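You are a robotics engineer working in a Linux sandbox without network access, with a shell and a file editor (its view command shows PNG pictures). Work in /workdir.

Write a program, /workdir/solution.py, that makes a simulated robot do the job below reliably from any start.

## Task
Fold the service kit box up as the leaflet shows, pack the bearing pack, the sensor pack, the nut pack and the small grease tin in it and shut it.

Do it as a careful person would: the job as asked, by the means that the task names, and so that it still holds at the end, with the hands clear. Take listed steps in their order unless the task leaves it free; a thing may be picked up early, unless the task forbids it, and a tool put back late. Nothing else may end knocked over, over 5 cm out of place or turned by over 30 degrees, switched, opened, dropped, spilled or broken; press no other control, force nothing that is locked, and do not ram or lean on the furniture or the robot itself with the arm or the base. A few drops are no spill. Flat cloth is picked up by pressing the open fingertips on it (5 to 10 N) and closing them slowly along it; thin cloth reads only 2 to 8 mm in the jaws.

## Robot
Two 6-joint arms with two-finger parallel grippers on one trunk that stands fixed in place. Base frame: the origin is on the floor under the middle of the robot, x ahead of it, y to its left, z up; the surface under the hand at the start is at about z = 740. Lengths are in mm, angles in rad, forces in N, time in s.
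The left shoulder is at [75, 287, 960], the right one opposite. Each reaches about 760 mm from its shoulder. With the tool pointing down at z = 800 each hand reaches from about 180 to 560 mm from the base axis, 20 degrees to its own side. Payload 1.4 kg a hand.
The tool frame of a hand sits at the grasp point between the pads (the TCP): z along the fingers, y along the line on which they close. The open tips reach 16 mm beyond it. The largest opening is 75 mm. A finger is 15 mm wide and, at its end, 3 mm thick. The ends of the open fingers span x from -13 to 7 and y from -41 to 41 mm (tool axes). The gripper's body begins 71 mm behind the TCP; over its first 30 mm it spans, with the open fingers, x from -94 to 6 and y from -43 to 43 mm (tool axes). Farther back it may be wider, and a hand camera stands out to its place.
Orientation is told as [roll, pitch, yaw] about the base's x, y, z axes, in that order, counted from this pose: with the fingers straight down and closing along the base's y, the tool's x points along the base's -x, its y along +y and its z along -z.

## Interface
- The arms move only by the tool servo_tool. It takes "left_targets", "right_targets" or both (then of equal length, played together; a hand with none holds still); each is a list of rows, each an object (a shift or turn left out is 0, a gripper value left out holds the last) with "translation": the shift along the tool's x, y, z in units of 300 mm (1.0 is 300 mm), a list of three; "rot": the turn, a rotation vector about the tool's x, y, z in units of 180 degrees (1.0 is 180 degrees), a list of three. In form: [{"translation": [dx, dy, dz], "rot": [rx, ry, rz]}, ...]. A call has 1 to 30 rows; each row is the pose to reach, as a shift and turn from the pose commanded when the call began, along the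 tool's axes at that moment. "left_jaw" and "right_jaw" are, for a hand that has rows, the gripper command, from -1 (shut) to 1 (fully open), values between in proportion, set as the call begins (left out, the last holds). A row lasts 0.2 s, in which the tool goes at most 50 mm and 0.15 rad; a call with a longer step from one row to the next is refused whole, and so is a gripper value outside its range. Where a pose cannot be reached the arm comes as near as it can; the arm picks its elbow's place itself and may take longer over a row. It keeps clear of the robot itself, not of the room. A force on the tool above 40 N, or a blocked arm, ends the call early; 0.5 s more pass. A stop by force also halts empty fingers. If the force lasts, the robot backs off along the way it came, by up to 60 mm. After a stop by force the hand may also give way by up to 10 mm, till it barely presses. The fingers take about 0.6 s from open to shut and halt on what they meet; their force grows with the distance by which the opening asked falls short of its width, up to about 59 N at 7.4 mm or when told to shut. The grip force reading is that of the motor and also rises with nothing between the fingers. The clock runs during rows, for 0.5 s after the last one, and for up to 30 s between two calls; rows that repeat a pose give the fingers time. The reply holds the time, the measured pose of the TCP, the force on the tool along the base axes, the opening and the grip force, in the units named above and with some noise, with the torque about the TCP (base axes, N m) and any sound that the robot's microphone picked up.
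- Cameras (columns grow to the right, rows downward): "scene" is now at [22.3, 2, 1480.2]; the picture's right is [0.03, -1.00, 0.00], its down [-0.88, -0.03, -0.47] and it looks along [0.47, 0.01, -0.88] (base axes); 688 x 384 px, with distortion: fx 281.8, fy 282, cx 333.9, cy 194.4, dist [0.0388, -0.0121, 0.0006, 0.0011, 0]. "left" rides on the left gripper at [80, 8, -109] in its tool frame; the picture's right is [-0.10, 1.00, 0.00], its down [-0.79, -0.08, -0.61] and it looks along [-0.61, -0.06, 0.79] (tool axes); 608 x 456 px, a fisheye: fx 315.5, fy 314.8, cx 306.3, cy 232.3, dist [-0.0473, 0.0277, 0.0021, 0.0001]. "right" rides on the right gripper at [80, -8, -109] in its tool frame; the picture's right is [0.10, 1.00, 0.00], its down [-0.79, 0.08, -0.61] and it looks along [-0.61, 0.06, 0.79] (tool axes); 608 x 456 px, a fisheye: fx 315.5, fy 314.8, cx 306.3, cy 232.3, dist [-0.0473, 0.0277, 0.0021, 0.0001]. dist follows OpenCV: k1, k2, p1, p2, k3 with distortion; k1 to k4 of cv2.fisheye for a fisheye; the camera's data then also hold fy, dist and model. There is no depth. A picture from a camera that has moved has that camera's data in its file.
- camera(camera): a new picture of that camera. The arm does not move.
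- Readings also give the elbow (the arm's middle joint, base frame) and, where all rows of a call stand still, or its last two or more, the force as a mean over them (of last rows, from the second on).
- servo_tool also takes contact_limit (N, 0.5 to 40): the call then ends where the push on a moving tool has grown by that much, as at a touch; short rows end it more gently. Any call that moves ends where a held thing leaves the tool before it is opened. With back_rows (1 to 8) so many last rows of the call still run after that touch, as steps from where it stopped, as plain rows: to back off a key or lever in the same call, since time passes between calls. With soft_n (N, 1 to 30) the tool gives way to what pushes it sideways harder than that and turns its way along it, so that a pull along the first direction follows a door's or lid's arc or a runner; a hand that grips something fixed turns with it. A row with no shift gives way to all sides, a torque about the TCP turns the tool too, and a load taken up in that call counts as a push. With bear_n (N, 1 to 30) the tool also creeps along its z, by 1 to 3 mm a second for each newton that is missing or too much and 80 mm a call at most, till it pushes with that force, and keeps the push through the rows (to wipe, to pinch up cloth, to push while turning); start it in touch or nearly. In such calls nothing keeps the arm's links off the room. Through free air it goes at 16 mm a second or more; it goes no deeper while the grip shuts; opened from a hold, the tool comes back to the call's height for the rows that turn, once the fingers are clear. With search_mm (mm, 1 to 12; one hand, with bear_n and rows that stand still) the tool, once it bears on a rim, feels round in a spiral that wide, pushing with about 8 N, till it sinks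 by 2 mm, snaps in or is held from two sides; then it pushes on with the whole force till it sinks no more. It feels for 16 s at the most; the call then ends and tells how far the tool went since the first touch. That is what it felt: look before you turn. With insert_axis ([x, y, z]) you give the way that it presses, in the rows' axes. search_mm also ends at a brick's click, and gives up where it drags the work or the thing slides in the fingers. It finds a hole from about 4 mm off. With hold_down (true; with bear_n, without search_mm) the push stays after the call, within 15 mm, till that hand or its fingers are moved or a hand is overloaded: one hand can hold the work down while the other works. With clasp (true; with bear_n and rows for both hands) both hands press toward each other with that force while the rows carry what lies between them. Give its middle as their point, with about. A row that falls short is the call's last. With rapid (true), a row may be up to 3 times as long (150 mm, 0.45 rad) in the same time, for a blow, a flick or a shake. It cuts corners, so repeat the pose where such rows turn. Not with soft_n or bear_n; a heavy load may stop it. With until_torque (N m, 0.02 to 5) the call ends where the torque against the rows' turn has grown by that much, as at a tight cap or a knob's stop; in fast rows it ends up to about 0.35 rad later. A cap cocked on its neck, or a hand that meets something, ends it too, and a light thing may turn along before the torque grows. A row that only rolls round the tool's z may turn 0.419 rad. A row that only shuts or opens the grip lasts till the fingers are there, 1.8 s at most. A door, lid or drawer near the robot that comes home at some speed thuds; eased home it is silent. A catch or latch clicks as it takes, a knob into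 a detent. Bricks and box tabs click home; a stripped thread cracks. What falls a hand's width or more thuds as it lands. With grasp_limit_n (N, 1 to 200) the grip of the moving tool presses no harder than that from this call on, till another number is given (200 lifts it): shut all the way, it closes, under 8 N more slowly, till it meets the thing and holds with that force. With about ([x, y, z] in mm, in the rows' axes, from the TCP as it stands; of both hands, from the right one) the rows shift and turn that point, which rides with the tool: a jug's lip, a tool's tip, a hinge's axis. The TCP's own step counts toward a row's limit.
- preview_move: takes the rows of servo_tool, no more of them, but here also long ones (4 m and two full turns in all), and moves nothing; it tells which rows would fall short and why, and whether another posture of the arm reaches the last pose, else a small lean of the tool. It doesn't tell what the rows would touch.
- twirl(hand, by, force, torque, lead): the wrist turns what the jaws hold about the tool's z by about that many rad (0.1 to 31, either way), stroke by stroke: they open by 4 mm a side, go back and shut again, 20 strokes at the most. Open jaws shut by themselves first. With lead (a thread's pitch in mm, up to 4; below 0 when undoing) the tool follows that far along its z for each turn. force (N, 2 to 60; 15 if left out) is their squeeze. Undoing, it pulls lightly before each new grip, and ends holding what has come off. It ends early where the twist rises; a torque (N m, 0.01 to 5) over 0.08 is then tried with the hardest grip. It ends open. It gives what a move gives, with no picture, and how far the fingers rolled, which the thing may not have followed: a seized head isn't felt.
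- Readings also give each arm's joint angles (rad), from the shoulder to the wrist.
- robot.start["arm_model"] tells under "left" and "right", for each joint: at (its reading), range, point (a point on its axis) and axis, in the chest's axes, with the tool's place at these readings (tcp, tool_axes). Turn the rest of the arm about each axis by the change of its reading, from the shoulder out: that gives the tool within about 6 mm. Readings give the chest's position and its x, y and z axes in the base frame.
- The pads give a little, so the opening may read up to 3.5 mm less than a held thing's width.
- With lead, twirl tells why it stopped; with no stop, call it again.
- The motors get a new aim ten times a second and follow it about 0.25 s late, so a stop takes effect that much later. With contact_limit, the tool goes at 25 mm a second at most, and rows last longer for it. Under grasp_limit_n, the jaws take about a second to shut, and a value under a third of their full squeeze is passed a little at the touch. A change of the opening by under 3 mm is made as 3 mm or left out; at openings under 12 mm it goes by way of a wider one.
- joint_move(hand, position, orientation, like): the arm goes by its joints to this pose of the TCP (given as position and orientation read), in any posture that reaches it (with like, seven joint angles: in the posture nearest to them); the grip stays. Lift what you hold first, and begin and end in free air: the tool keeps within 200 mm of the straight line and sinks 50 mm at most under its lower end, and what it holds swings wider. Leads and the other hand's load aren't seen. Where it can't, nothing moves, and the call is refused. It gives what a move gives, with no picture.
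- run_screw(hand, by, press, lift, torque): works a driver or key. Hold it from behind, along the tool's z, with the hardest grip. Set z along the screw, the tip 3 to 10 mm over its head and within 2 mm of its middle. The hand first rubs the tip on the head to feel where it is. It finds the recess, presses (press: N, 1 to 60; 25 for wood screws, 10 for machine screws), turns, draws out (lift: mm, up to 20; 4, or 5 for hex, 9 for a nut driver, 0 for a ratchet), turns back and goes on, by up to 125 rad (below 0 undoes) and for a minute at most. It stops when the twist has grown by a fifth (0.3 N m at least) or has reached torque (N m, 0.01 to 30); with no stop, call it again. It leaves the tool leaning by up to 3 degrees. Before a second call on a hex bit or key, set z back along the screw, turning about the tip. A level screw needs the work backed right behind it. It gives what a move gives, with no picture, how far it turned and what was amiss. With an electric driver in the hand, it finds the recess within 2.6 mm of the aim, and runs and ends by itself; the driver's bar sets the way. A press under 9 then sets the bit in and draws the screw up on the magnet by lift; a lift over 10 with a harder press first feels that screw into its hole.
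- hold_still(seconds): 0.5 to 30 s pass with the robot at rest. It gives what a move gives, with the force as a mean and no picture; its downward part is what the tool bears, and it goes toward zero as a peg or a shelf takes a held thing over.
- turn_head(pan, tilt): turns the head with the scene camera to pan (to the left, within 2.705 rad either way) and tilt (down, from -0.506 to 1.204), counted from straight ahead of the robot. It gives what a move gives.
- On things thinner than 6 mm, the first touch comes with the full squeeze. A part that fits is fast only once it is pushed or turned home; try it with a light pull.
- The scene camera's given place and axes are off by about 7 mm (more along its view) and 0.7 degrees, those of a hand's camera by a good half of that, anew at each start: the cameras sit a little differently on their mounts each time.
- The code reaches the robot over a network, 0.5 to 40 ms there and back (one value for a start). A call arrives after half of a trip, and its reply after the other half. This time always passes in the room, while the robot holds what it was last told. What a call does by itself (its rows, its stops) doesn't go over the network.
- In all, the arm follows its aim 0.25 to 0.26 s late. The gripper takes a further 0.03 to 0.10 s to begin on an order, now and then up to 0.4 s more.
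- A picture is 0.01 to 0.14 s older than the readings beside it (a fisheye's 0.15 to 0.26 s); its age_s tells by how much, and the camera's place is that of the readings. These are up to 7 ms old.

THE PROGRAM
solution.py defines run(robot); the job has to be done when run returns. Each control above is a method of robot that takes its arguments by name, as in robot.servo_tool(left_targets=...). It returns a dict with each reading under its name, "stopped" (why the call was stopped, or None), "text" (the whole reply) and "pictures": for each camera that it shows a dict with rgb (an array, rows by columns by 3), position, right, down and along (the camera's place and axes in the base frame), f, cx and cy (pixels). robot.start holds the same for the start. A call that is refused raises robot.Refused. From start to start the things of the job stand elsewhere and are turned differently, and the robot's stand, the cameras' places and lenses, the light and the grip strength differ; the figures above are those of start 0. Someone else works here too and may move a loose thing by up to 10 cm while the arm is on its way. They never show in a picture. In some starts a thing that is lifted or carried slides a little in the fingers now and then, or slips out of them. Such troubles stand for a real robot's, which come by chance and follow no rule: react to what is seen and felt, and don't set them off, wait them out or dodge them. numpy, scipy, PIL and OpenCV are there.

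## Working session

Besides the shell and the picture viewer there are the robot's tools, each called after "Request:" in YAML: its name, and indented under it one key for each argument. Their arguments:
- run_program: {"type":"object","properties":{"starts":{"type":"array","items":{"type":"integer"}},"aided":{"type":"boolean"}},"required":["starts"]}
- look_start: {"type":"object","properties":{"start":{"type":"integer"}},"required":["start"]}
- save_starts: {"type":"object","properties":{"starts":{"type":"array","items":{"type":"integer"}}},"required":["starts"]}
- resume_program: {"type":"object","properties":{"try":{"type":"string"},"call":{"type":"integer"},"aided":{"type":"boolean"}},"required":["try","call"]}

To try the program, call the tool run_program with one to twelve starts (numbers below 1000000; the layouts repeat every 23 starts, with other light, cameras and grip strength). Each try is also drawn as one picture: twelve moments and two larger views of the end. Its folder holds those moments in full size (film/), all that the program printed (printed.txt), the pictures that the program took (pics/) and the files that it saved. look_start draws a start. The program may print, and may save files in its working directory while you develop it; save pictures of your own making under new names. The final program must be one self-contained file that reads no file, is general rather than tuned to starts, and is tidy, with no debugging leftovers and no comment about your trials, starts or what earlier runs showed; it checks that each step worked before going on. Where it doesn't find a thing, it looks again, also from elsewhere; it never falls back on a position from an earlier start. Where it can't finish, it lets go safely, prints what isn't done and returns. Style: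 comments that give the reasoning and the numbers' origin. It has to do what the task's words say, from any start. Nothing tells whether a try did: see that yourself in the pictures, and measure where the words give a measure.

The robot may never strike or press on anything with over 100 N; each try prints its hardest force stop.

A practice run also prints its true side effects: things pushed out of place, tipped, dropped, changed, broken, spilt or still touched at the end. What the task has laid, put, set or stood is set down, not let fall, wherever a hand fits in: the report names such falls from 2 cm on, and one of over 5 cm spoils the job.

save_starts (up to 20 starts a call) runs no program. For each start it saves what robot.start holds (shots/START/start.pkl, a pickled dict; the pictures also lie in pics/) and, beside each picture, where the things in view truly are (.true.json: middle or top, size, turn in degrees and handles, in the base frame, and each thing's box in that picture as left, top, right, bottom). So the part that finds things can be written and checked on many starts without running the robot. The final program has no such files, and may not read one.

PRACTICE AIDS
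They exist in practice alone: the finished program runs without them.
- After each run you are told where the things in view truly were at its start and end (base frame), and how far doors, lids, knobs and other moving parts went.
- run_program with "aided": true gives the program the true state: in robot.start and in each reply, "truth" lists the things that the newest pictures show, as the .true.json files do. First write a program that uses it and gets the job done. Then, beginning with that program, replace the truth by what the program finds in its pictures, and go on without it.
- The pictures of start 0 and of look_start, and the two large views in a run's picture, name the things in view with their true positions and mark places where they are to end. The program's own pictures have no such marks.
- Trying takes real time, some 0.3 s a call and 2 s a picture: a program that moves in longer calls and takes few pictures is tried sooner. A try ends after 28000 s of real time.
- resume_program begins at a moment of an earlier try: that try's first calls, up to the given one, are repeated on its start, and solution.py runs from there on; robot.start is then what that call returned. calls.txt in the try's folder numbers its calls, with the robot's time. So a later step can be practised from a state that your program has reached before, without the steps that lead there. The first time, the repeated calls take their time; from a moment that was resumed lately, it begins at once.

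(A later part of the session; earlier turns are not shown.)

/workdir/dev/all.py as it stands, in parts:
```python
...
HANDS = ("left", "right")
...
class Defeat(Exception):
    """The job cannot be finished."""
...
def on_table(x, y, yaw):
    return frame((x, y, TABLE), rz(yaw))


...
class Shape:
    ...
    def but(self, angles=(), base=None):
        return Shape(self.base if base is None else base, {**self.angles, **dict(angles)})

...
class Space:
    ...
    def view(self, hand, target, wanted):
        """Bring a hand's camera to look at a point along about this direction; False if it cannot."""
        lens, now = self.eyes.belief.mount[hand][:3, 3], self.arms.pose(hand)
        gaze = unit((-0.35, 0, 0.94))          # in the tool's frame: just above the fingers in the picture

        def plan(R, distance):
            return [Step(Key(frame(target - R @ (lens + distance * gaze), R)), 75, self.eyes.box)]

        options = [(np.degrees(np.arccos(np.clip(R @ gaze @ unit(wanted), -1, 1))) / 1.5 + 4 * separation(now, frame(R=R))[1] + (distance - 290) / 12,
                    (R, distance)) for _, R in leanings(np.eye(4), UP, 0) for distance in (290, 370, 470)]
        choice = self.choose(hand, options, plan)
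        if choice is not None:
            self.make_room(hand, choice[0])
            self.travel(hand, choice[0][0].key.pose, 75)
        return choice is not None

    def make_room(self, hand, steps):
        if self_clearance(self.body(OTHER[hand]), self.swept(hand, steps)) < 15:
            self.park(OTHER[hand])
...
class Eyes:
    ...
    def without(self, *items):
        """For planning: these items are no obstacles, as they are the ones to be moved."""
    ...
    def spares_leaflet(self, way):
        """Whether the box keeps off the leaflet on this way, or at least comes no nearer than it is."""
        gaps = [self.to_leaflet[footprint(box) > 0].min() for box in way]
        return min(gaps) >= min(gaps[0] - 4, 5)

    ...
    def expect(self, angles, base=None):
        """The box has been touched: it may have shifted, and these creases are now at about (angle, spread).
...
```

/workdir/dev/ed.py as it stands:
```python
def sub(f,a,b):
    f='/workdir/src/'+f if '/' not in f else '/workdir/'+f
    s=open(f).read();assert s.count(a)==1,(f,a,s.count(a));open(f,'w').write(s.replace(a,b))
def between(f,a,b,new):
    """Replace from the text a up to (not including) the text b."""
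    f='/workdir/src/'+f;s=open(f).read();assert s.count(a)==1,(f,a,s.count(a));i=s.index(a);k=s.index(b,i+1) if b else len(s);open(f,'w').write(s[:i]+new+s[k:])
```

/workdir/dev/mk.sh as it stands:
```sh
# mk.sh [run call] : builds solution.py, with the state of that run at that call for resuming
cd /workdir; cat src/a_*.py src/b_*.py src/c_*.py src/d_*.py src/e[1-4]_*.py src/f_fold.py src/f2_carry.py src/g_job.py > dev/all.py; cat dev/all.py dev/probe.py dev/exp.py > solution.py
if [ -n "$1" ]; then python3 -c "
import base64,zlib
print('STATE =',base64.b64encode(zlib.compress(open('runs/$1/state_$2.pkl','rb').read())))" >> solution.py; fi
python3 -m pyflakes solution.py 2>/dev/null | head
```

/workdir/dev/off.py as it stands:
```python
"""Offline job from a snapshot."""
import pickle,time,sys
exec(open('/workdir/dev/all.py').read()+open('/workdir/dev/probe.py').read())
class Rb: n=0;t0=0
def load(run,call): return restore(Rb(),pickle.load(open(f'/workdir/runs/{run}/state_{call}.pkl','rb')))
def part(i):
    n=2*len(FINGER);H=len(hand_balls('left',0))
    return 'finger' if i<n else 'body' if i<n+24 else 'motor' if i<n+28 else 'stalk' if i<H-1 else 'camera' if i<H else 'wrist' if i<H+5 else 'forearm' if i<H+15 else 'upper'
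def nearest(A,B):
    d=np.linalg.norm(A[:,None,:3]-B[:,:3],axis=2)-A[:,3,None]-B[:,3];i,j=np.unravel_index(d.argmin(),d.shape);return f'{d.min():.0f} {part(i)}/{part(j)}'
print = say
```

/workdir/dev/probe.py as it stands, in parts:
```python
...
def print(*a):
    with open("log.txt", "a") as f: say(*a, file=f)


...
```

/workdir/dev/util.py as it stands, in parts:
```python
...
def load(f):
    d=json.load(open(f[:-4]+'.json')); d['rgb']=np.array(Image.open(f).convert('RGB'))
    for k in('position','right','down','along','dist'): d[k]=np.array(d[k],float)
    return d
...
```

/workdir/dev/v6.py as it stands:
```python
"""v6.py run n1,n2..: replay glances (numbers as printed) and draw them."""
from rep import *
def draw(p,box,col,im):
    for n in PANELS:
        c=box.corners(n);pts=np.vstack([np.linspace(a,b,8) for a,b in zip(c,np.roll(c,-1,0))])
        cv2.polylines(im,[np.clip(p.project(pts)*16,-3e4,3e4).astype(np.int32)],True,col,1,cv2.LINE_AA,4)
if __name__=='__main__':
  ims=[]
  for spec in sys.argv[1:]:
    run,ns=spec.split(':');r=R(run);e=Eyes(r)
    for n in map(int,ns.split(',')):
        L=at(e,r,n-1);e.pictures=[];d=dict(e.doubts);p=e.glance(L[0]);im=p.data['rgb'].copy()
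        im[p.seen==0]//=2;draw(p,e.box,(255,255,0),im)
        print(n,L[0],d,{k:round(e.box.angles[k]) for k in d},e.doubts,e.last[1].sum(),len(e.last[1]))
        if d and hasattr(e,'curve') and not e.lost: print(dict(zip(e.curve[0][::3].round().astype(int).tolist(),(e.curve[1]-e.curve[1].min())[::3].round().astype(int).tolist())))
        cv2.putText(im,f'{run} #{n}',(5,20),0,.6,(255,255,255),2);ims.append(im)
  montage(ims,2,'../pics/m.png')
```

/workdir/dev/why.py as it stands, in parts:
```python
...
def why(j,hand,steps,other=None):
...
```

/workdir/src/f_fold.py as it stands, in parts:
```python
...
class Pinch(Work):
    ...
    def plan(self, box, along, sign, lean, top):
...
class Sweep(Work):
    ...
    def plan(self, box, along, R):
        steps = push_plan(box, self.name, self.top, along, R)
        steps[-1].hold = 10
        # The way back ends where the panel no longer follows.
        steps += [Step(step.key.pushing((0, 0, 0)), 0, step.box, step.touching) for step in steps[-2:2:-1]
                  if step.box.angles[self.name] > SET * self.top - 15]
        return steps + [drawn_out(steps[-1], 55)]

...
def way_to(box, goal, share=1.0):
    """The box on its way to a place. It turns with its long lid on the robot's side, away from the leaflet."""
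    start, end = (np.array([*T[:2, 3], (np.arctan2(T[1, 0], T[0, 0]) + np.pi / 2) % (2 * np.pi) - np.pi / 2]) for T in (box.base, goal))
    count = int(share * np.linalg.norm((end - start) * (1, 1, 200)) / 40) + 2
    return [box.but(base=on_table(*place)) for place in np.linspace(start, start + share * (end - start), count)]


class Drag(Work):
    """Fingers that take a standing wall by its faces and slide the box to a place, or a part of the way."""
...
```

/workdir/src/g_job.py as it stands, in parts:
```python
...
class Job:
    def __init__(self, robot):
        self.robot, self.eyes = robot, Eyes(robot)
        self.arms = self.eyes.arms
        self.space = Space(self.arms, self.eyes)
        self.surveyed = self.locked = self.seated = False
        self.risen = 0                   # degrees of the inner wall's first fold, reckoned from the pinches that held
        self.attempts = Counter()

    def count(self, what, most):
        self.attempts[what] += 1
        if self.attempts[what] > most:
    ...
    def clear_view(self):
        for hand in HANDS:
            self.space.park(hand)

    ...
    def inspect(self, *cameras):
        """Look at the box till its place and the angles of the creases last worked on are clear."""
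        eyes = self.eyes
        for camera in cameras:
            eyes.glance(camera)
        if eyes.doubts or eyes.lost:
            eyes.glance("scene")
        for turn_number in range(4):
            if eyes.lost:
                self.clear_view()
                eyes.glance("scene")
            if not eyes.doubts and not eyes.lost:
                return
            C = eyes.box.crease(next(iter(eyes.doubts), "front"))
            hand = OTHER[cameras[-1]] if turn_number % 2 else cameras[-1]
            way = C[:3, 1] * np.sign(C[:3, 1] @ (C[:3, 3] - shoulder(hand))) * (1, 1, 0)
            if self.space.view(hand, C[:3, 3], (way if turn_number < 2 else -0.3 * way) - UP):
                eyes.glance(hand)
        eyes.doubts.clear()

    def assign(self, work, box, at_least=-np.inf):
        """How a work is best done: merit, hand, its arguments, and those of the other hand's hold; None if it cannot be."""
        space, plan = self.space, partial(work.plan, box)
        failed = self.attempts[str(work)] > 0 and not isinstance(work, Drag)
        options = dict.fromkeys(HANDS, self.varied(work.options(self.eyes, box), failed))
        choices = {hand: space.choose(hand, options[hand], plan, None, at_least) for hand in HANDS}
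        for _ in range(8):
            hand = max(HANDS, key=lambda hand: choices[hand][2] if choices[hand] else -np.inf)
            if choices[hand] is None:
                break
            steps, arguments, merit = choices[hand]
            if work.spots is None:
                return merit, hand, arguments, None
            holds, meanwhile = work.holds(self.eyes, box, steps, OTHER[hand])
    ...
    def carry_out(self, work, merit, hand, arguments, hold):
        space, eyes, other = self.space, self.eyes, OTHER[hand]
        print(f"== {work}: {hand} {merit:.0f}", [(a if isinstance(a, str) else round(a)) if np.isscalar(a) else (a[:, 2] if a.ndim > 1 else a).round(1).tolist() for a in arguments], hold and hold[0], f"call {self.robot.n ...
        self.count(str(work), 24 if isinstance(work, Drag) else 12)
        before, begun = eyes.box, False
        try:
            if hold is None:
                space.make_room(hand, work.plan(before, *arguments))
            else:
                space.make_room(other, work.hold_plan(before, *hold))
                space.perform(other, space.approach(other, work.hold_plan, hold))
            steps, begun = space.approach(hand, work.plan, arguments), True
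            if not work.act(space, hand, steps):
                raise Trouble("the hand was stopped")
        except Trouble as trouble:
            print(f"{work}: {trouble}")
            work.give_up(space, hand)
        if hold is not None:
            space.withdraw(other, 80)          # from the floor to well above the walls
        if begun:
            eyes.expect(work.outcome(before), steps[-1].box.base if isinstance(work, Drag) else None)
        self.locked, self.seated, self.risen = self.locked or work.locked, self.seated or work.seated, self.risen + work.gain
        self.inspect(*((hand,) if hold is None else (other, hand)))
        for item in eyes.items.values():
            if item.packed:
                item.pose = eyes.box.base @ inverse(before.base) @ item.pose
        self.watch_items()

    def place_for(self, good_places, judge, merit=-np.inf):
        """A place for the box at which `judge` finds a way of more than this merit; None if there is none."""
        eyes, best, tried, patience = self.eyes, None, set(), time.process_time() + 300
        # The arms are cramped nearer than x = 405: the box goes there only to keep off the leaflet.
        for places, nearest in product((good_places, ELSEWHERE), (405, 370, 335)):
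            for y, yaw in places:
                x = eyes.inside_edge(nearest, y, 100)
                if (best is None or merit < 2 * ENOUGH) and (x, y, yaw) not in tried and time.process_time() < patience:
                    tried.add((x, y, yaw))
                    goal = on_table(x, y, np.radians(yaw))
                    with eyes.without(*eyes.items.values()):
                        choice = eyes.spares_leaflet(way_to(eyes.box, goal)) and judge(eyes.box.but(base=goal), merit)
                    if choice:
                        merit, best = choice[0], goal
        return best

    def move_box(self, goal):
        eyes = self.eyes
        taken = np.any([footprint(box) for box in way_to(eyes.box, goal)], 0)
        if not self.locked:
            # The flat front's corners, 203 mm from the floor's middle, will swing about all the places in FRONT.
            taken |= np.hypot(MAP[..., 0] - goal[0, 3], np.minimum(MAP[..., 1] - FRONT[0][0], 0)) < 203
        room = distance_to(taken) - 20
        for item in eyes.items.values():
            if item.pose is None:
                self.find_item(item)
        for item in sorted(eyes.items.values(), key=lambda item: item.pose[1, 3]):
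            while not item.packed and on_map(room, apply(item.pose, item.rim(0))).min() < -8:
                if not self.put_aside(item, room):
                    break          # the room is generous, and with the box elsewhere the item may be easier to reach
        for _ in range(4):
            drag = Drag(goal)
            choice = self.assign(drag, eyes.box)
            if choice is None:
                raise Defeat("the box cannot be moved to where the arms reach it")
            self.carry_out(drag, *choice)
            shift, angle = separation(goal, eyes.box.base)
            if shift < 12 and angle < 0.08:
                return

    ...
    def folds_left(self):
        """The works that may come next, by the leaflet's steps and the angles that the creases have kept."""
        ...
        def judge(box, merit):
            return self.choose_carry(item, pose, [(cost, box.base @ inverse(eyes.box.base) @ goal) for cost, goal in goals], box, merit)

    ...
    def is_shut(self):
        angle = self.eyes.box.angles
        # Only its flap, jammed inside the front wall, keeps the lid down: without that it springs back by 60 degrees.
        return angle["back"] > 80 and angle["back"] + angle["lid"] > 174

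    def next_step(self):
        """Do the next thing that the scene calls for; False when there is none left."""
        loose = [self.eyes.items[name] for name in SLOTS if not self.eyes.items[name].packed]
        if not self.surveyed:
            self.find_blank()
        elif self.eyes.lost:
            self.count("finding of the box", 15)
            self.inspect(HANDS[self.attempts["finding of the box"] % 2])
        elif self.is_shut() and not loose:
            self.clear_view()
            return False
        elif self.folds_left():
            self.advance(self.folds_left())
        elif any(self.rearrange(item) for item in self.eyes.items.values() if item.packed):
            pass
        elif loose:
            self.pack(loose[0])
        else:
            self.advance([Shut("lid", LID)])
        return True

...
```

```bash
cd /workdir/dev; ls ../runs/131_start167/state_*; cat > _t9.py <<'E'
from why import *
j=load('131_start167',74)
box=j.eyes.box
w=j.folds_left(); print([str(x) for x in w])
g=j.place_for(w[0].places,partial(j.assign,w[0]),-np.inf)
print(g[:2,3],np.degrees(np.arctan2(g[1,0],g[0,0])))
j.eyes.items['nut pack'].pose=on_table(547,-176,1.57)
for b in (box,box.but(base=on_table(362,101,np.radians(-8)))):
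    d=Drag(g); print(j.assign(d,b))
    for hand in HANDS:
        for a in [('side+',al,s,l,.3) for al in (0,) for s in (1,-1) for l in (-30,-15,0,15)]:
            print(hand,a,why(j,hand,d.plan(b,*a)))
E
python3 _t9.py
```

```text
../runs/131_start167/state_15.pkl
../runs/131_start167/state_37.pkl
../runs/131_start167/state_74.pkl
['pinch of the side-']
[405.  70.] 26.0
(np.float64(-17.903820568846044), 'right', ('side+', 0, -1, -30, 0.3), None)
left ('side+', 0, 1, -30, 0.3) reach 21@(0, 'q4') clear -12@(8, 'other wrist')
left ('side+', 0, 1, -15, 0.3) reach 22@(0, 'q4') clear -1@(8, 'other wrist')
left ('side+', 0, 1, 0, 0.3) reach 4@(8, 'q4') clear 19@(8, 'other wrist')
left ('side+', 0, 1, 15, 0.3) reach -43@(8, 'q4') clear 15@(6, 'box')
left ('side+', 0, -1, -30, 0.3) reach -56@(8, 'q4') clear 22@(1, 'box')
left ('side+', 0, -1, -15, 0.3) reach -5@(8, 'q4') clear 14@(6, 'other wrist')
left ('side+', 0, -1, 0, 0.3) reach 12@(5, 'q6') clear -6@(8, 'other wrist')
left ('side+', 0, -1, 15, 0.3) reach 21@(5, 'q6') clear -17@(8, 'other wrist')
right ('side+', 0, 1, -30, 0.3) reach -200@(8, 'q4') clear 99@()
right ('side+', 0, 1, -15, 0.3) reach -134@(8, 'q6') clear 99@()
right ('side+', 0, 1, 0, 0.3) reach -69@(8, 'q6') clear 99@()
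right ('side+', 0, 1, 15, 0.3) reach -69@(3, 'q6') clear 99@()
right ('side+', 0, -1, -30, 0.3) reach 17@(6, 'q3') clear 18@(8, 'other wrist')
right ('side+', 0, -1, -15, 0.3) reach -73@(8, 'q3') clear 27@(3, 'box')
right ('side+', 0, -1, 0, 0.3) reach -132@(8, 'q3') clear 99@()
right ('side+', 0, -1, 15, 0.3) reach -187@(8, 'q3') clear 99@()
None
left ('side+', 0, 1, -30, 0.3) reach 36@(0, 'q4') clear -15@(7, 'other wrist')
left ('side+', 0, 1, -15, 0.3) reach 24@(0, 'q4') clear -15@(7, 'other wrist')
left ('side+', 0, 1, 0, 0.3) reach -15@(7, 'q3') clear -0@(5, 'other wrist')
left ('side+', 0, 1, 15, 0.3) reach -63@(7, 'q4') clear 15@(2, 'box')
left ('side+', 0, -1, -30, 0.3) reach -78@(7, 'q4') clear 99@()
left ('side+', 0, -1, -15, 0.3) reach -22@(7, 'q4') clear 13@(1, 'other wrist')
left ('side+', 0, -1, 0, 0.3) reach -4@(4, 'q6') clear -17@(7, 'other wrist')
left ('side+', 0, -1, 15, 0.3) reach 5@(4, 'q6') clear -17@(0, 'other wrist')
right ('side+', 0, 1, -30, 0.3) reach -209@(7, 'q4') clear 99@()
right ('side+', 0, 1, -15, 0.3) reach -146@(7, 'q4') clear 99@()
right ('side+', 0, 1, 0, 0.3) reach -95@(7, 'q3') clear 99@()
right ('side+', 0, 1, 15, 0.3) reach -49@(7, 'q3') clear 99@()
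right ('side+', 0, -1, -30, 0.3) reach -53@(7, 'q3') clear 15@(0, 'other wrist')
right ('side+', 0, -1, -15, 0.3) reach -102@(7, 'q3') clear 99@()
right ('side+', 0, -1, 0, 0.3) reach -151@(7, 'q3') clear 99@()
right ('side+', 0, -1, 15, 0.3) reach -197@(7, 'q3') clear 99@()
```

```bash
cd /workdir/dev; grep -n "fl=" ../runs/131_start164/log.txt | tail -22 | head -12 | cut -c1-130; python3 v6.py 131_start164:146,148,149,152 >/dev/null; sed -n '/^def outline/,/^def find_edges/p;/^def misfit/,/^$/p' ../src/e2_belief.py | cut -c1-175; sed -n '198,230p' ../src/e2_belief.py | cut -c1-175; for d in ../runs/1{17,20,31}_start*; do echo -n "${d: -3}:"; grep -o "^== drag\|^== [a-z]* " $d/log.txt | uniq -c | grep drag | awk '{printf $1}'; echo -n " "; done
```

```text
106:held 993s call 508 fl=41 | l [ -4.  266.1  -2.1] want [  0.  265.4   2. ] F [-1.   1.5 24.5] w 39.1 8.5
107:  #91 l 997s 35/35 d[-0.5  2.9  0.2] e[-1 2 1] fl=20?(20)
108:  #92 s 997s 79/79 e[-2 2 1] fl=20(20)
143:held 1455s call 733 b=90 l=8 fl=-11 | l [-31.9  59.4 206.4] want [-30.   59.2 208. ] F [-0.8 -0.1  1. ] w 2.2 56.7
144:  #126 r 1466s 62/63 d[ 0.  -0.6  0.2] e[-1 2 -0] b=43?(43) l=-1? fl=9?(3)
145:  #127 l 1466s 174/177 d[ 0.3 -0.3  0.2] e[-2 2 -0] b=43(43) l=-0 fl=3(3)
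148:held 1510s call 758 b=14 fl=119 | l [-32.  258.4  56.9] want [-30.  254.5  61.2] F [-0.6  0.7  0. ] w 1.9 56.8
149:  #131 r 1518s 40/41 d[ 0.4 -0.2  0. ] e[-1 3 0] b=27?(25) fl=79?(70)
150:  #132 l 1518s 110/110 d[-0.2  0.7  0.6] e[-1 3 0] b=26(25) fl=67(70)
158:  #137 r 1549s 101/102 d[ 0.9 -0.2  0.8] e[0 1 1] fl=67?(70) be+=89(89) w+=94? be-=88(81)
159:  #138 s 1557s 145/152 e[-1 2 1] fl=66(70) w+=95(91)
170:  #145 r 1606s 84/95 d[ 0.1 -1.5 -0.3] e[-1 3 1] fl=68? be-=88(81)
def outline(box, picture, doubts):
    """The points of the box's outline in a picture: their panels, places, and outward directions across the view.

    Left out are the panels beyond a crease in doubt, and all that they may cover.
    """
    (points, outward, face), eye = placed_rims(box), picture.pose[:3, 3]
    view = points - eye
    # Where the rim itself shows, the outline is its far edge.
    points = points + face * CARD / 2 * np.sign(dots(view, face)) * -np.sign(dots(view, outward))
    across_view = units(np.cross(np.cross(face, outward), view))
    facing = dots(across_view, outward)
    across_view *= np.sign(facing)
    beyond = points + across_view * (3 + 3 * np.linalg.norm(view, axis=1)[:, None] / picture.data["f"])
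    rays = units(beyond - eye)
    free = np.isinf(box.hits(eye, rays)).all(0) & (abs(facing[:, 0]) > 0.08)
    # A rim just inside the outline of a nearer panel is hidden by it.
    grazing = points[free] + across_view[free] / 2
    free[free] = np.isinf(box.hits(eye, units(grazing - eye))).all(0)
    for name, (_, spread) in doubts.items():
        free &= ~among(with_children(name))[RIM_PANEL]
        for angle in np.clip(box.angles[name] + np.array([-1.2, -0.6, 0.6, 1.2]) * spread, 0, 180):
            free[free] = np.isinf(box.but({name: angle}).hits(eye, rays[free], with_children(name))).all(0)
    return RIM_PANEL[free], points[free], across_view[free]


def find_edges(picture, uv, normals, spread):
def misfit(box, name, shapes, picture):
    """How badly each of these shapes, which differ from the box beyond one crease, explains a picture.

    def edges(shape, chosen):
        points = placed_rims(shape)[0][chosen]
        distances = np.linalg.norm(points - eye, axis=1)
        uv = picture.project(points)
        return uv[(shape.hits(eye, units(points - eye)).min(0) > distances - 7) & (sample(picture.seen, uv) > 0.9)]

    # An edge that the other panels account for is no evidence.
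    for spot in edges(box, ~own):
        cv2.circle(drawn, tuple(spot.astype(int)), int(5 / pixel) + 1, 1, -1)
    evidence = (0.45 - picture.edges) * (1 - drawn)
    costs = []
    for shape in shapes:
        wrong = np.isinf(shape.hits(eye, rays[bare], family)).all(0) == card[bare]
        uv = edges(shape, own & RIM_CUT)
        costs.append((wrong.sum() * (step * pixel / 10) ** 2, 0.7 * sample(evidence, uv).sum() if len(uv) else 0))
    return np.sum(costs, 1)
112:111 113:11 114:1111 115:1111 116:11111 117:111 118:111 119:1111 120:1111 121:1111 122:111 123:1111 124:111 125:111 126:1111 127:1111 128:11111 129:1111 130:11 131:11 132:1111 133:1111 134:11 135:11 159:111 160:1111 161:1111 162:1111 163:11 164:111 165:11111 166:1111 167:1 168:111 169:11111 170:1111 
```

View /workdir/pics/m.png

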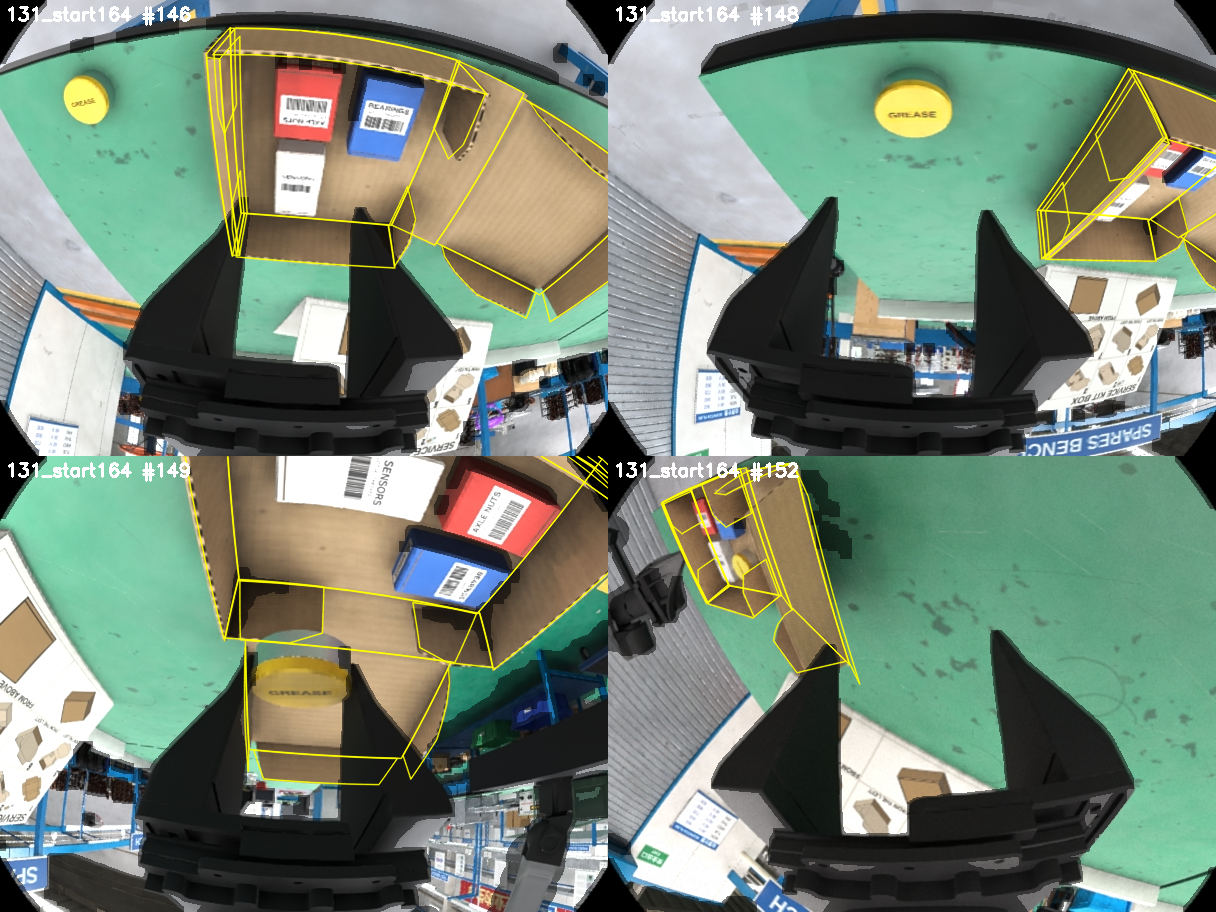

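```bash
cd /workdir; cp -r src keep/src_131; cd dev; cat > _e.py <<'E'
from ed import *
sub('g_job.py','''        self.attempts = Counter()

''','''        self.attempts = Counter()
        self.inspected, self.earlier = {}, {}          # the creases' angles at the last inspection, and before the last work

''')
sub('g_job.py','''            if not eyes.doubts and not eyes.lost:
                return
''','''            if not eyes.doubts and not eyes.lost:
                break
''')
sub('g_job.py','''        eyes.doubts.clear()

''','''        eyes.doubts.clear()
        self.inspected = eyes.box.angles

    def review(self, angles):
        """Creases that are read far off these angles are read anew, with both arms out of the way; False if there are none."""
        eyes = self.eyes
        guesses = {name: (angle, 20) for name, angle in angles.items() if abs(eyes.box.angles[name] - angle) > 15 and name not in eyes.fixed}
        if guesses:
            print("== review", {name: (round(guess), round(eyes.box.angles[name])) for name, (guess, _) in guesses.items()}, f"call {self.robot.n}")  # DEV
            self.clear_view()
            eyes.expect(guesses)
            self.inspect("left")
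        return bool(guesses)

''')
sub('g_job.py','''        if begun:
            eyes.expect(''','''        if begun:
            self.earlier = before.angles
            eyes.expect(''')
sub('g_job.py','''                    goal = on_table(x, y, np.radians(yaw))
                    with eyes.without(*eyes.items.values()):
                        choice = eyes.spares_leaflet(way_to(eyes.box, goal)) and judge(eyes.box.but(base=goal), merit)
                    if choice:
                        merit, best = choice[0], goal
        return best
''','''                    goal = on_table(x, y, np.radians(yaw))
                    with eyes.without(*eyes.items.values()):
                        worth = self.worth_of(goal, judge, merit)
                    if worth > merit:
                        merit, best = worth, goal
        return best
''')
sub('g_job.py','''    def place_for(self,''','''    def worth_of(self, goal, judge, at_least):
        """The merit that `judge` finds at a place, if the box can be dragged toward it."""
        box, drag = self.eyes.box, Drag(goal)
        choice = self.eyes.spares_leaflet(way_to(box, goal)) and judge(box.but(base=goal), at_least)
        if not choice or self.assign(drag, box) is None:
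            return -np.inf
        # A place at which no hand could still hold the box can only be come near to: it is the last resort.
        return choice[0] - 50 * (self.assign(drag, box.but(base=goal)) is None)

    def place_for(self,''')
sub('g_job.py','''            if choice is None:
                raise Defeat("the box cannot be moved to where the arms reach it")
''','''            if choice is None:
                return          # the next step is planned from where the box has got to
''')
sub('g_job.py','''        if choice is None:
            raise Defeat(f"the arms have no way to do the {works[0]}")
        self.carry_out(work, *choice)
''','''        if choice is not None:
            return self.carry_out(work, *choice)
        # What the last work has done may have been misread.
        if not self.review(self.earlier):
            raise Defeat(f"the arms have no way to do the {works[0]}")
        self.earlier = {}
''')
sub('g_job.py','''        elif self.is_shut() and not loose:
''','''        elif self.review(self.inspected):
            pass          # a crease that nobody has worked on is more likely misread, in a passing glance, than folded
        elif self.is_shut() and not loose:
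''')
E
python3 _e.py; grep -n -B2 -A12 "STATE" probe.py | cut -c1-170 | head -50; grep -n -A6 "def but\|def __init__(self, base" ../src/b_box.py | cut -c1-150; ls ../runs/131_start164/state_[789]*
```

```text
97-    setattr(Job, name, method)
98-wrap("advance"); wrap("carry"); wrap("rake")
99:STATE = None; STOP_AT = None
100-
101-
102-def run(robot):
103-    import base64, zlib, traceback
104-    robot = Spy(robot)
105:    job = restore(robot, pickle.loads(zlib.decompress(base64.b64decode(STATE)))) if STATE else Job(robot)
106-    try:
107-        job.run(); say("DONE")
108-    except Exception as x:
109-        say("FAILED", repr(x), "" if isinstance(x, Defeat) else traceback.format_exc()[-900:])
110-    open("glances.txt", "w").write("\n".join(LOG))
111-    say(f"end call {robot.n} {job.arms.reply['time_s']:.0f}s real {time.time() - robot.t0:.0f}s cpu {time.process_time():.0f}s")
84:    def __init__(self, base, angles):
85-        self.base, self.angles = base, dict(angles)
86-        self.frames = panel_frames(base, angles)
87-        self.backward = np.array([inverse(self.frames[name]) for name in PANELS])
88-
89:    def but(self, angles=(), base=None):
90-        return Shape(self.base if base is None else base, {**self.angles, **dict(angles)})
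91-
92-    def crease(self, name, along=0.0, fold=0.0):
93-        panel = PANELS[name]
94-        return self.frames[panel.parent] @ panel.crease @ frame((0, along, 0), ry(-np.radians(fold)))
95-
../runs/131_start164/state_713.pkl
../runs/131_start164/state_741.pkl
../runs/131_start164/state_766.pkl
../runs/131_start164/state_768.pkl
../runs/131_start164/state_788.pkl
../runs/131_start164/state_807.pkl
../runs/131_start164/state_826.pkl
../runs/131_start164/state_844.pkl
../runs/131_start164/state_94.pkl
../runs/131_start164/state_944.pkl
```

```bash
cd /workdir; cat > dev/exp.py <<'E'
STOP_AT = None
_restore = restore
def restore(robot, state):
    job = _restore(robot, state)
    job.inspected = job.eyes.box.angles
    job.earlier = {**job.eyes.box.angles, "back": 24, "lid": -1, "flap": 67} if job.eyes.box.angles["lid"] > 50 else {}
    return job
E
sh dev/mk.sh 131_start164 826
```

```text
(no output)
```

Request:
resume_program:
  try: "131_start164"
  call: 826
  aided: true

```text
start 164: the program ran to its end; ended at 1770 s after 120 calls; force stops 0; side effects: none; picture: runs/132_start164/film.png
truly, at the start (base frame, mm): service kit box middle [486.0, 263.0, 741.0], turned -24.0 degrees; bearing pack middle [651.0, -109.0, 749.0], turned 101.0 degrees; service kit box inside top [486.0, 265.0, 743.0], turned -24.0 degrees; sensor pack middle [559.0, -204.0, 749.0], turned 7.0 degrees; nut pack middle [579.0, -5.0, 749.0], turned 26.0 degrees; small grease tin middle [674.0, 45.0, 749.0], turned 93.0 degrees; service kit box left front ear middle [337.0, 218.0, 741.0], turned to -0.0 degrees (shut 90.0, open 0.0); service kit box wall top middle [432.0, 144.0, 741.0], turned to -0.0 degrees (shut 90.0, open 0.0); service kit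 box front wall middle [444.0, 170.0, 741.0], turned to -0.0 degrees (shut 90.0, open 0.0); service kit box inner wall middle [420.0, 118.0, 741.0], turned to -0.0 degrees (shut 90.0, open 0.0); service kit box left side middle [379.0, 311.0, 741.0], turned to 0.0 degrees (shut 90.0, open 0.0); service kit box right front ear middle [550.0, 122.0, 741.0], turned to -0.0 degrees (shut 90.0, open 0.0); service kit box left back ear middle [421.0, 404.0, 741.0], turned to 0.0 degrees (shut 90.0, open 0.0); service kit box back wall middle [528.0, 357.0, 741.0], turned to -0.0 degrees (shut 90.0, open 0.0); service kit box right side middle [593.0, 215.0, 741.0], turned to 0.0 degrees (shut 90.0, open 0.0); service kit box right back ear middle [634.0, 308.0, 741.0], turned to 0.0 degrees (shut 90.0, open 0.0)
truly, at the end (base frame, mm): service kit box middle [444.0, -7.0, 741.0], turned -3.0 degrees; service kit box inside top [444.0, -5.0, 743.0], turned -3.0 degrees; service kit box wall top middle [441.0, -80.0, 793.0], turned to 89.1 degrees (shut 90.0, open 0.0)
truly, parts that move: service kit box left front ear turns from 90 (shut) to 0 (open) degrees: -0 at the start, -19.9 to 149 on the way, 89.6 at the end; service kit box wall top turns from 90 (shut) to 0 (open) degrees: -0 at the start, -0 to 90.3 on the way, 89.1 at the end; service kit box front wall turns from 90 (shut) to 0 (open) degrees: -0 at the start, -0.1 to 91 on the way, 89.4 at the end; service kit box inner wall turns from 90 (shut) to 0 (open) degrees: -0 at the start, -0 to 121.5 on the way, 90.1 at the end; service kit box left side turns from 90 (shut) to 0 (open) degrees: 0 at the start, 0 to 145 on the way, 89.5 at the end; service kit box right front ear turns from 90 (shut) to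 0 (open) degrees: -0 at the start, -5.1 to 149.5 on the way, 89.6 at the end; service kit box left back ear turns from 90 (shut) to 0 (open) degrees: 0 at the start, -20.2 to 150 on the way, 89.4 at the end; service kit box back wall turns from 90 (shut) to 0 (open) degrees: -0 at the start, -1.1 to 90.5 on the way, 87.5 at the end
DONE
end call 946 1770s real 175s cpu 6s
```

```bash
cd /workdir; cut -c1-130 runs/132_start164/log.txt | grep -v "^--\|^in " | head -24; sh dev/mk.sh 131_start164 944
```

```text
== carry small grease tin: right z [ 0.   0.5 -0.9] [ 383.6 -197.1] -> [487.   28.4 743. ] call 826
  #1 r 1622s 96/99 d[ 3.9  1.2 -0.1] e[-3 1 1] be-=88(81)
grasp 1632s call 833 be-=81 | r [ -39.  -196.4    4.5] want [ -43.3 -197.4    5. ] F [-0.6 -0.8  1.7] w 41.9 9.2
down 1643s call 841 be-=81 | r [39.2 41.5  5.5] want [43.  42.2  7. ] F [-0.6 -0.6  4.8] w 41.9 9.7
== shut of the lid: left 38 [1, 0] 0 call 844
  #8 r 1747s 110/118 d[-1.4  2.3  0.1] e[0 1 0] fl=91?(89)
  #9 r 1749s 124/125 d[ 0.5 -0.1 -0.1] e[0 1 0] fl=97?(89)
  #10 r 1763s 87/88 d[1.6 1.3 0.3] e[0 2 -0] l=90?(92)
  #11 l 1763s 92/93 d[ 0.9 -2.4 -0.5] e[-0 3 0] l=92(92)
```

Request:
resume_program:
  try: "131_start164"
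  call: 944
  aided: true

```text
start 164: the program ran to its end; ended at 1898 s after 103 calls; force stops 0; side effects: none; picture: runs/133_start164/film.png
truly, at the start (base frame, mm): service kit box middle [486.0, 263.0, 741.0], turned -24.0 degrees; bearing pack middle [651.0, -109.0, 749.0], turned 101.0 degrees; service kit box inside top [486.0, 265.0, 743.0], turned -24.0 degrees; sensor pack middle [559.0, -204.0, 749.0], turned 7.0 degrees; nut pack middle [579.0, -5.0, 749.0], turned 26.0 degrees; small grease tin middle [674.0, 45.0, 749.0], turned 93.0 degrees; service kit box left front ear middle [337.0, 218.0, 741.0], turned to -0.0 degrees (shut 90.0, open 0.0); service kit box wall top middle [432.0, 144.0, 741.0], turned to -0.0 degrees (shut 90.0, open 0.0); service kit box front wall middle [444.0, 170.0, 741.0], turned to -0.0 degrees (shut 90.0, open 0.0); service kit box inner wall middle [420.0, 118.0, 741.0], turned to -0.0 degrees (shut 90.0, open 0.0); service kit box left side middle [379.0, 311.0, 741.0], turned to 0.0 degrees (shut 90.0, open 0.0); service kit box right front ear middle [550.0, 122.0, 741.0], turned to -0.0 degrees (shut 90.0, open 0.0); service kit box left back ear middle [421.0, 404.0, 741.0], turned to 0.0 degrees (shut 90.0, open 0.0); service kit box back wall middle [528.0, 357.0, 741.0], turned to -0.0 degrees (shut 90.0, open 0.0); service kit box right side middle [593.0, 215.0, 741.0], turned to 0.0 degrees (shut 90.0, open 0.0); service kit box right back ear middle [634.0, 308.0, 741.0], turned to 0.0 degrees (shut 90.0, open 0.0)
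truly, at the end (base frame, mm): service kit box middle [444.0, -7.0, 741.0], turned -3.0 degrees; service kit box inside top [444.0, -5.0, 743.0], turned -3.0 degrees; service kit box wall top middle [440.0, -80.0, 793.0], turned to 89.2 degrees (shut 90.0, open 0.0)
truly, parts that move: service kit box left front ear turns from 90 (shut) to 0 (open) degrees: -0 at the start, -0 to 90.1 on the way, 89.6 at the end; service kit box wall top turns from 90 (shut) to 0 (open) degrees: -0 at the start, -0 to 89.3 on the way, 89.2 at the end; service kit box front wall turns from 90 (shut) to 0 (open) degrees: -0 at the start, -0 to 89.9 on the way, 89.4 at the end; service kit box inner wall turns from 90 (shut) to 0 (open) degrees: -0 at the start, -0 to 90 on the way, 90 at the end; service kit box left side turns from 90 (shut) to 0 (open) degrees: 0 at the start, 0 to 89.5 on the way, 89.5 at the end; service kit box right front ear turns from 90 (shut) to 0 (open) degrees: -0 at the start, -0 to 90.1 on the way, 89.6 at the end; service kit box left back ear turns from 90 (shut) to 0 (open) degrees: 0 at the start, 0 to 90.1 on the way, 89.4 at the end; service kit box back wall turns from 90 (shut) to 0 (open) degrees: -0 at the start, -0 to 90.5 on the way, 87.5 at the end
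DONE
end call 1047 1898s real 155s cpu 8s
```

```bash
cd /workdir; cut -c1-130 runs/133_start164/log.txt | grep -v "^--\|^in " | head -24
```

```text
== review {'back': (24, -2), 'lid': (-1, 86), 'flap': (67, 88)} call 944
  #1 l 1779s 0/0 d[0. 0. 0.] e[-1 3 -0] b=17? l=7?(-1) fl=62?(70)
  #2 s 1779s 148/152 e[-1 3 -0] b=18 l=4(-1) fl=70(70)
== shut of the lid: left 38 [1, 0] 0 call 948
  #7 r 1874s 113/119 d[-1.3  1.2  0. ] e[0 2 -0] fl=91?(91)
  #8 r 1876s 112/114 d[0.4 0.2 0. ] e[0 2 -0] fl=91?(91)
  #9 r 1890s 87/88 d[ 1.5 -0.1  0.2] e[0 2 -0] l=88?(93)
  #10 l 1890s 104/106 d[ 1.  -3.  -0.2] e[-0 3 -0] l=92(93)
```

```bash
cd /workdir; cat dev/exp.py; cat dev/mk.sh; ls keep; wc -l src/*.py
```

```text
STOP_AT = None
_restore = restore
def restore(robot, state):
    job = _restore(robot, state)
    job.inspected = job.eyes.box.angles
    job.earlier = {**job.eyes.box.angles, "back": 24, "lid": -1, "flap": 67} if job.eyes.box.angles["lid"] > 50 else {}
    return job
# mk.sh [run call] : builds solution.py, with the state of that run at that call for resuming
cd /workdir; cat src/a_*.py src/b_*.py src/c_*.py src/d_*.py src/e[1-4]_*.py src/f_fold.py src/f2_carry.py src/g_job.py > dev/all.py; cat dev/all.py dev/probe.py dev/exp.py > solution.py
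if [ -n "$1" ]; then python3 -c "
import base64,zlib
print('STATE =',base64.b64encode(zlib.compress(open('runs/$1/state_$2.pkl','rb').read())))" >> solution.py; fi
python3 -m pyflakes solution.py 2>/dev/null | head
solution_128.py
src_060
src_062
src_072
src_076
src_083
src_087
src_100
src_108
src_114
src_116
src_117
src_120
src_128
src_131
   295 src/a_geom.py
   117 src/b_box.py
   195 src/c_arms.py
   267 src/d_space.py
   116 src/e1_picture.py
   213 src/e2_belief.py
    98 src/e3_things.py
   222 src/e4_eyes.py
   139 src/f2_carry.py
   664 src/f_fold.py
   472 src/g_job.py
  2798 total
```

```bash
cd /workdir; diff -ru keep/src_131 src | head -300
```

```text
diff -ru keep/src_131/g_job.py src/g_job.py
--- keep/src_131/g_job.py	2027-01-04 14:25:37.904865313 +0000
+++ src/g_job.py	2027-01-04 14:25:37.921289094 +0000
@@ -23,6 +23,7 @@
         self.surveyed = self.locked = self.seated = False
         self.risen = 0                   # degrees of the inner wall's first fold, reckoned from the pinches that held
         self.attempts = Counter()
+        self.inspected, self.earlier = {}, {}          # the creases' angles at the last inspection, and before the last work
 
     def count(self, what, most):
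         self.attempts[what] += 1
@@ -80,13 +81,25 @@
                 self.clear_view()
                 eyes.glance("scene")
             if not eyes.doubts and not eyes.lost:
-                return
+                break
             C = eyes.box.crease(next(iter(eyes.doubts), "front"))
             hand = OTHER[cameras[-1]] if turn_number % 2 else cameras[-1]
             way = C[:3, 1] * np.sign(C[:3, 1] @ (C[:3, 3] - shoulder(hand))) * (1, 1, 0)
             if self.space.view(hand, C[:3, 3], (way if turn_number < 2 else -0.3 * way) - UP):
                 eyes.glance(hand)
         eyes.doubts.clear()
+        self.inspected = eyes.box.angles
+
+    def review(self, angles):
+        """Creases that are read far off these angles are read anew, with both arms out of the way; False if there are none."""
+        eyes = self.eyes
+        guesses = {name: (angle, 20) for name, angle in angles.items() if abs(eyes.box.angles[name] - angle) > 15 and name not in eyes.fixed}
+        if guesses:
+            print("== review", {name: (round(guess), round(eyes.box.angles[name])) for name, (guess, _) in guesses.items()}, f"call {self.robot.n}")  # DEV
+            self.clear_view()
+            eyes.expect(guesses)
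+            self.inspect("left")
+        return bool(guesses)
 
     def assign(self, work, box, at_least=-np.inf):
         """How a work is best done: merit, hand, its arguments, and those of the other hand's hold; None if it cannot be."""
@@ -129,6 +142,7 @@
         if hold is not None:
             space.withdraw(other, 80)          # from the floor to well above the walls
         if begun:
+            self.earlier = before.angles
             eyes.expect(work.outcome(before), steps[-1].box.base if isinstance(work, Drag) else None)
         self.locked, self.seated, self.risen = self.locked or work.locked, self.seated or work.seated, self.risen + work.gain
         self.inspect(*((hand,) if hold is None else (other, hand)))
@@ -137,6 +151,15 @@
                 item.pose = eyes.box.base @ inverse(before.base) @ item.pose
         self.watch_items()
 
+    def worth_of(self, goal, judge, at_least):
+        """The merit that `judge` finds at a place, if the box can be dragged toward it."""
+        box, drag = self.eyes.box, Drag(goal)
+        choice = self.eyes.spares_leaflet(way_to(box, goal)) and judge(box.but(base=goal), at_least)
+        if not choice or self.assign(drag, box) is None:
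+            return -np.inf
+        # A place at which no hand could still hold the box can only be come near to: it is the last resort.
+        return choice[0] - 50 * (self.assign(drag, box.but(base=goal)) is None)
+
     def place_for(self, good_places, judge, merit=-np.inf):
         """A place for the box at which `judge` finds a way of more than this merit; None if there is none."""
         eyes, best, tried, patience = self.eyes, None, set(), time.process_time() + 300
@@ -148,9 +171,9 @@
                     tried.add((x, y, yaw))
                     goal = on_table(x, y, np.radians(yaw))
                     with eyes.without(*eyes.items.values()):
-                        choice = eyes.spares_leaflet(way_to(eyes.box, goal)) and judge(eyes.box.but(base=goal), merit)
-                    if choice:
-                        merit, best = choice[0], goal
+                        worth = self.worth_of(goal, judge, merit)
+                    if worth > merit:
+                        merit, best = worth, goal
         return best
 
     def move_box(self, goal):
@@ -171,7 +194,7 @@
             drag = Drag(goal)
             choice = self.assign(drag, eyes.box)
             if choice is None:
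-                raise Defeat("the box cannot be moved to where the arms reach it")
+                return          # the next step is planned from where the box has got to
             self.carry_out(drag, *choice)
             shift, angle = separation(goal, eyes.box.base)
             if shift < 12 and angle < 0.08:
@@ -196,9 +219,12 @@
             if place is not None:
                 self.attempts[placing] += 1
                 return self.move_box(place)
-        if choice is None:
+        if choice is not None:
+            return self.carry_out(work, *choice)
+        # What the last work has done may have been misread.
+        if not self.review(self.earlier):
             raise Defeat(f"the arms have no way to do the {works[0]}")
-        self.carry_out(work, *choice)
+        self.earlier = {}
 
     def folds_left(self):
         """The works that may come next, by the leaflet's steps and the angles that the creases have kept."""
@@ -396,6 +422,8 @@
         elif self.eyes.lost:
             self.count("finding of the box", 15)
             self.inspect(HANDS[self.attempts["finding of the box"] % 2])
+        elif self.review(self.inspected):
+            pass          # a crease that nobody has worked on is more likely misread, in a passing glance, than folded
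         elif self.is_shut() and not loose:
             self.clear_view()
             return False
```

```bash
cd /workdir; grep -n "STOP_AT" -r dev/probe.py src | head; grep -n "^==" runs/131_start167/log.txt | tail -30; sed -i 's/^STOP_AT = None/STOP_AT = "twist|top"/' dev/exp.py; sh dev/mk.sh 131_start167 74
```

```text
dev/probe.py:94:        if name == "advance" and any(STOP_AT and re.search(STOP_AT, str(w)) for w in a[0]): raise Defeat("stop here")
dev/probe.py:99:STATE = None; STOP_AT = None
2:== pinch of the side+: left 32 [0, 1, 0, 38] None call 15
8:== sweep of the side+: right 29 [-47, [0.0, 0.5, -0.9]] (0, 35) call 37
14:== carry nut pack: right z [ 0.   0.3 -1. ] [518.7 -96.7] -> [ 540. -180.  740.] call 74
17:== drag of the box: right -16 ['side+', 0, -1, -30, 0] None call 92
```

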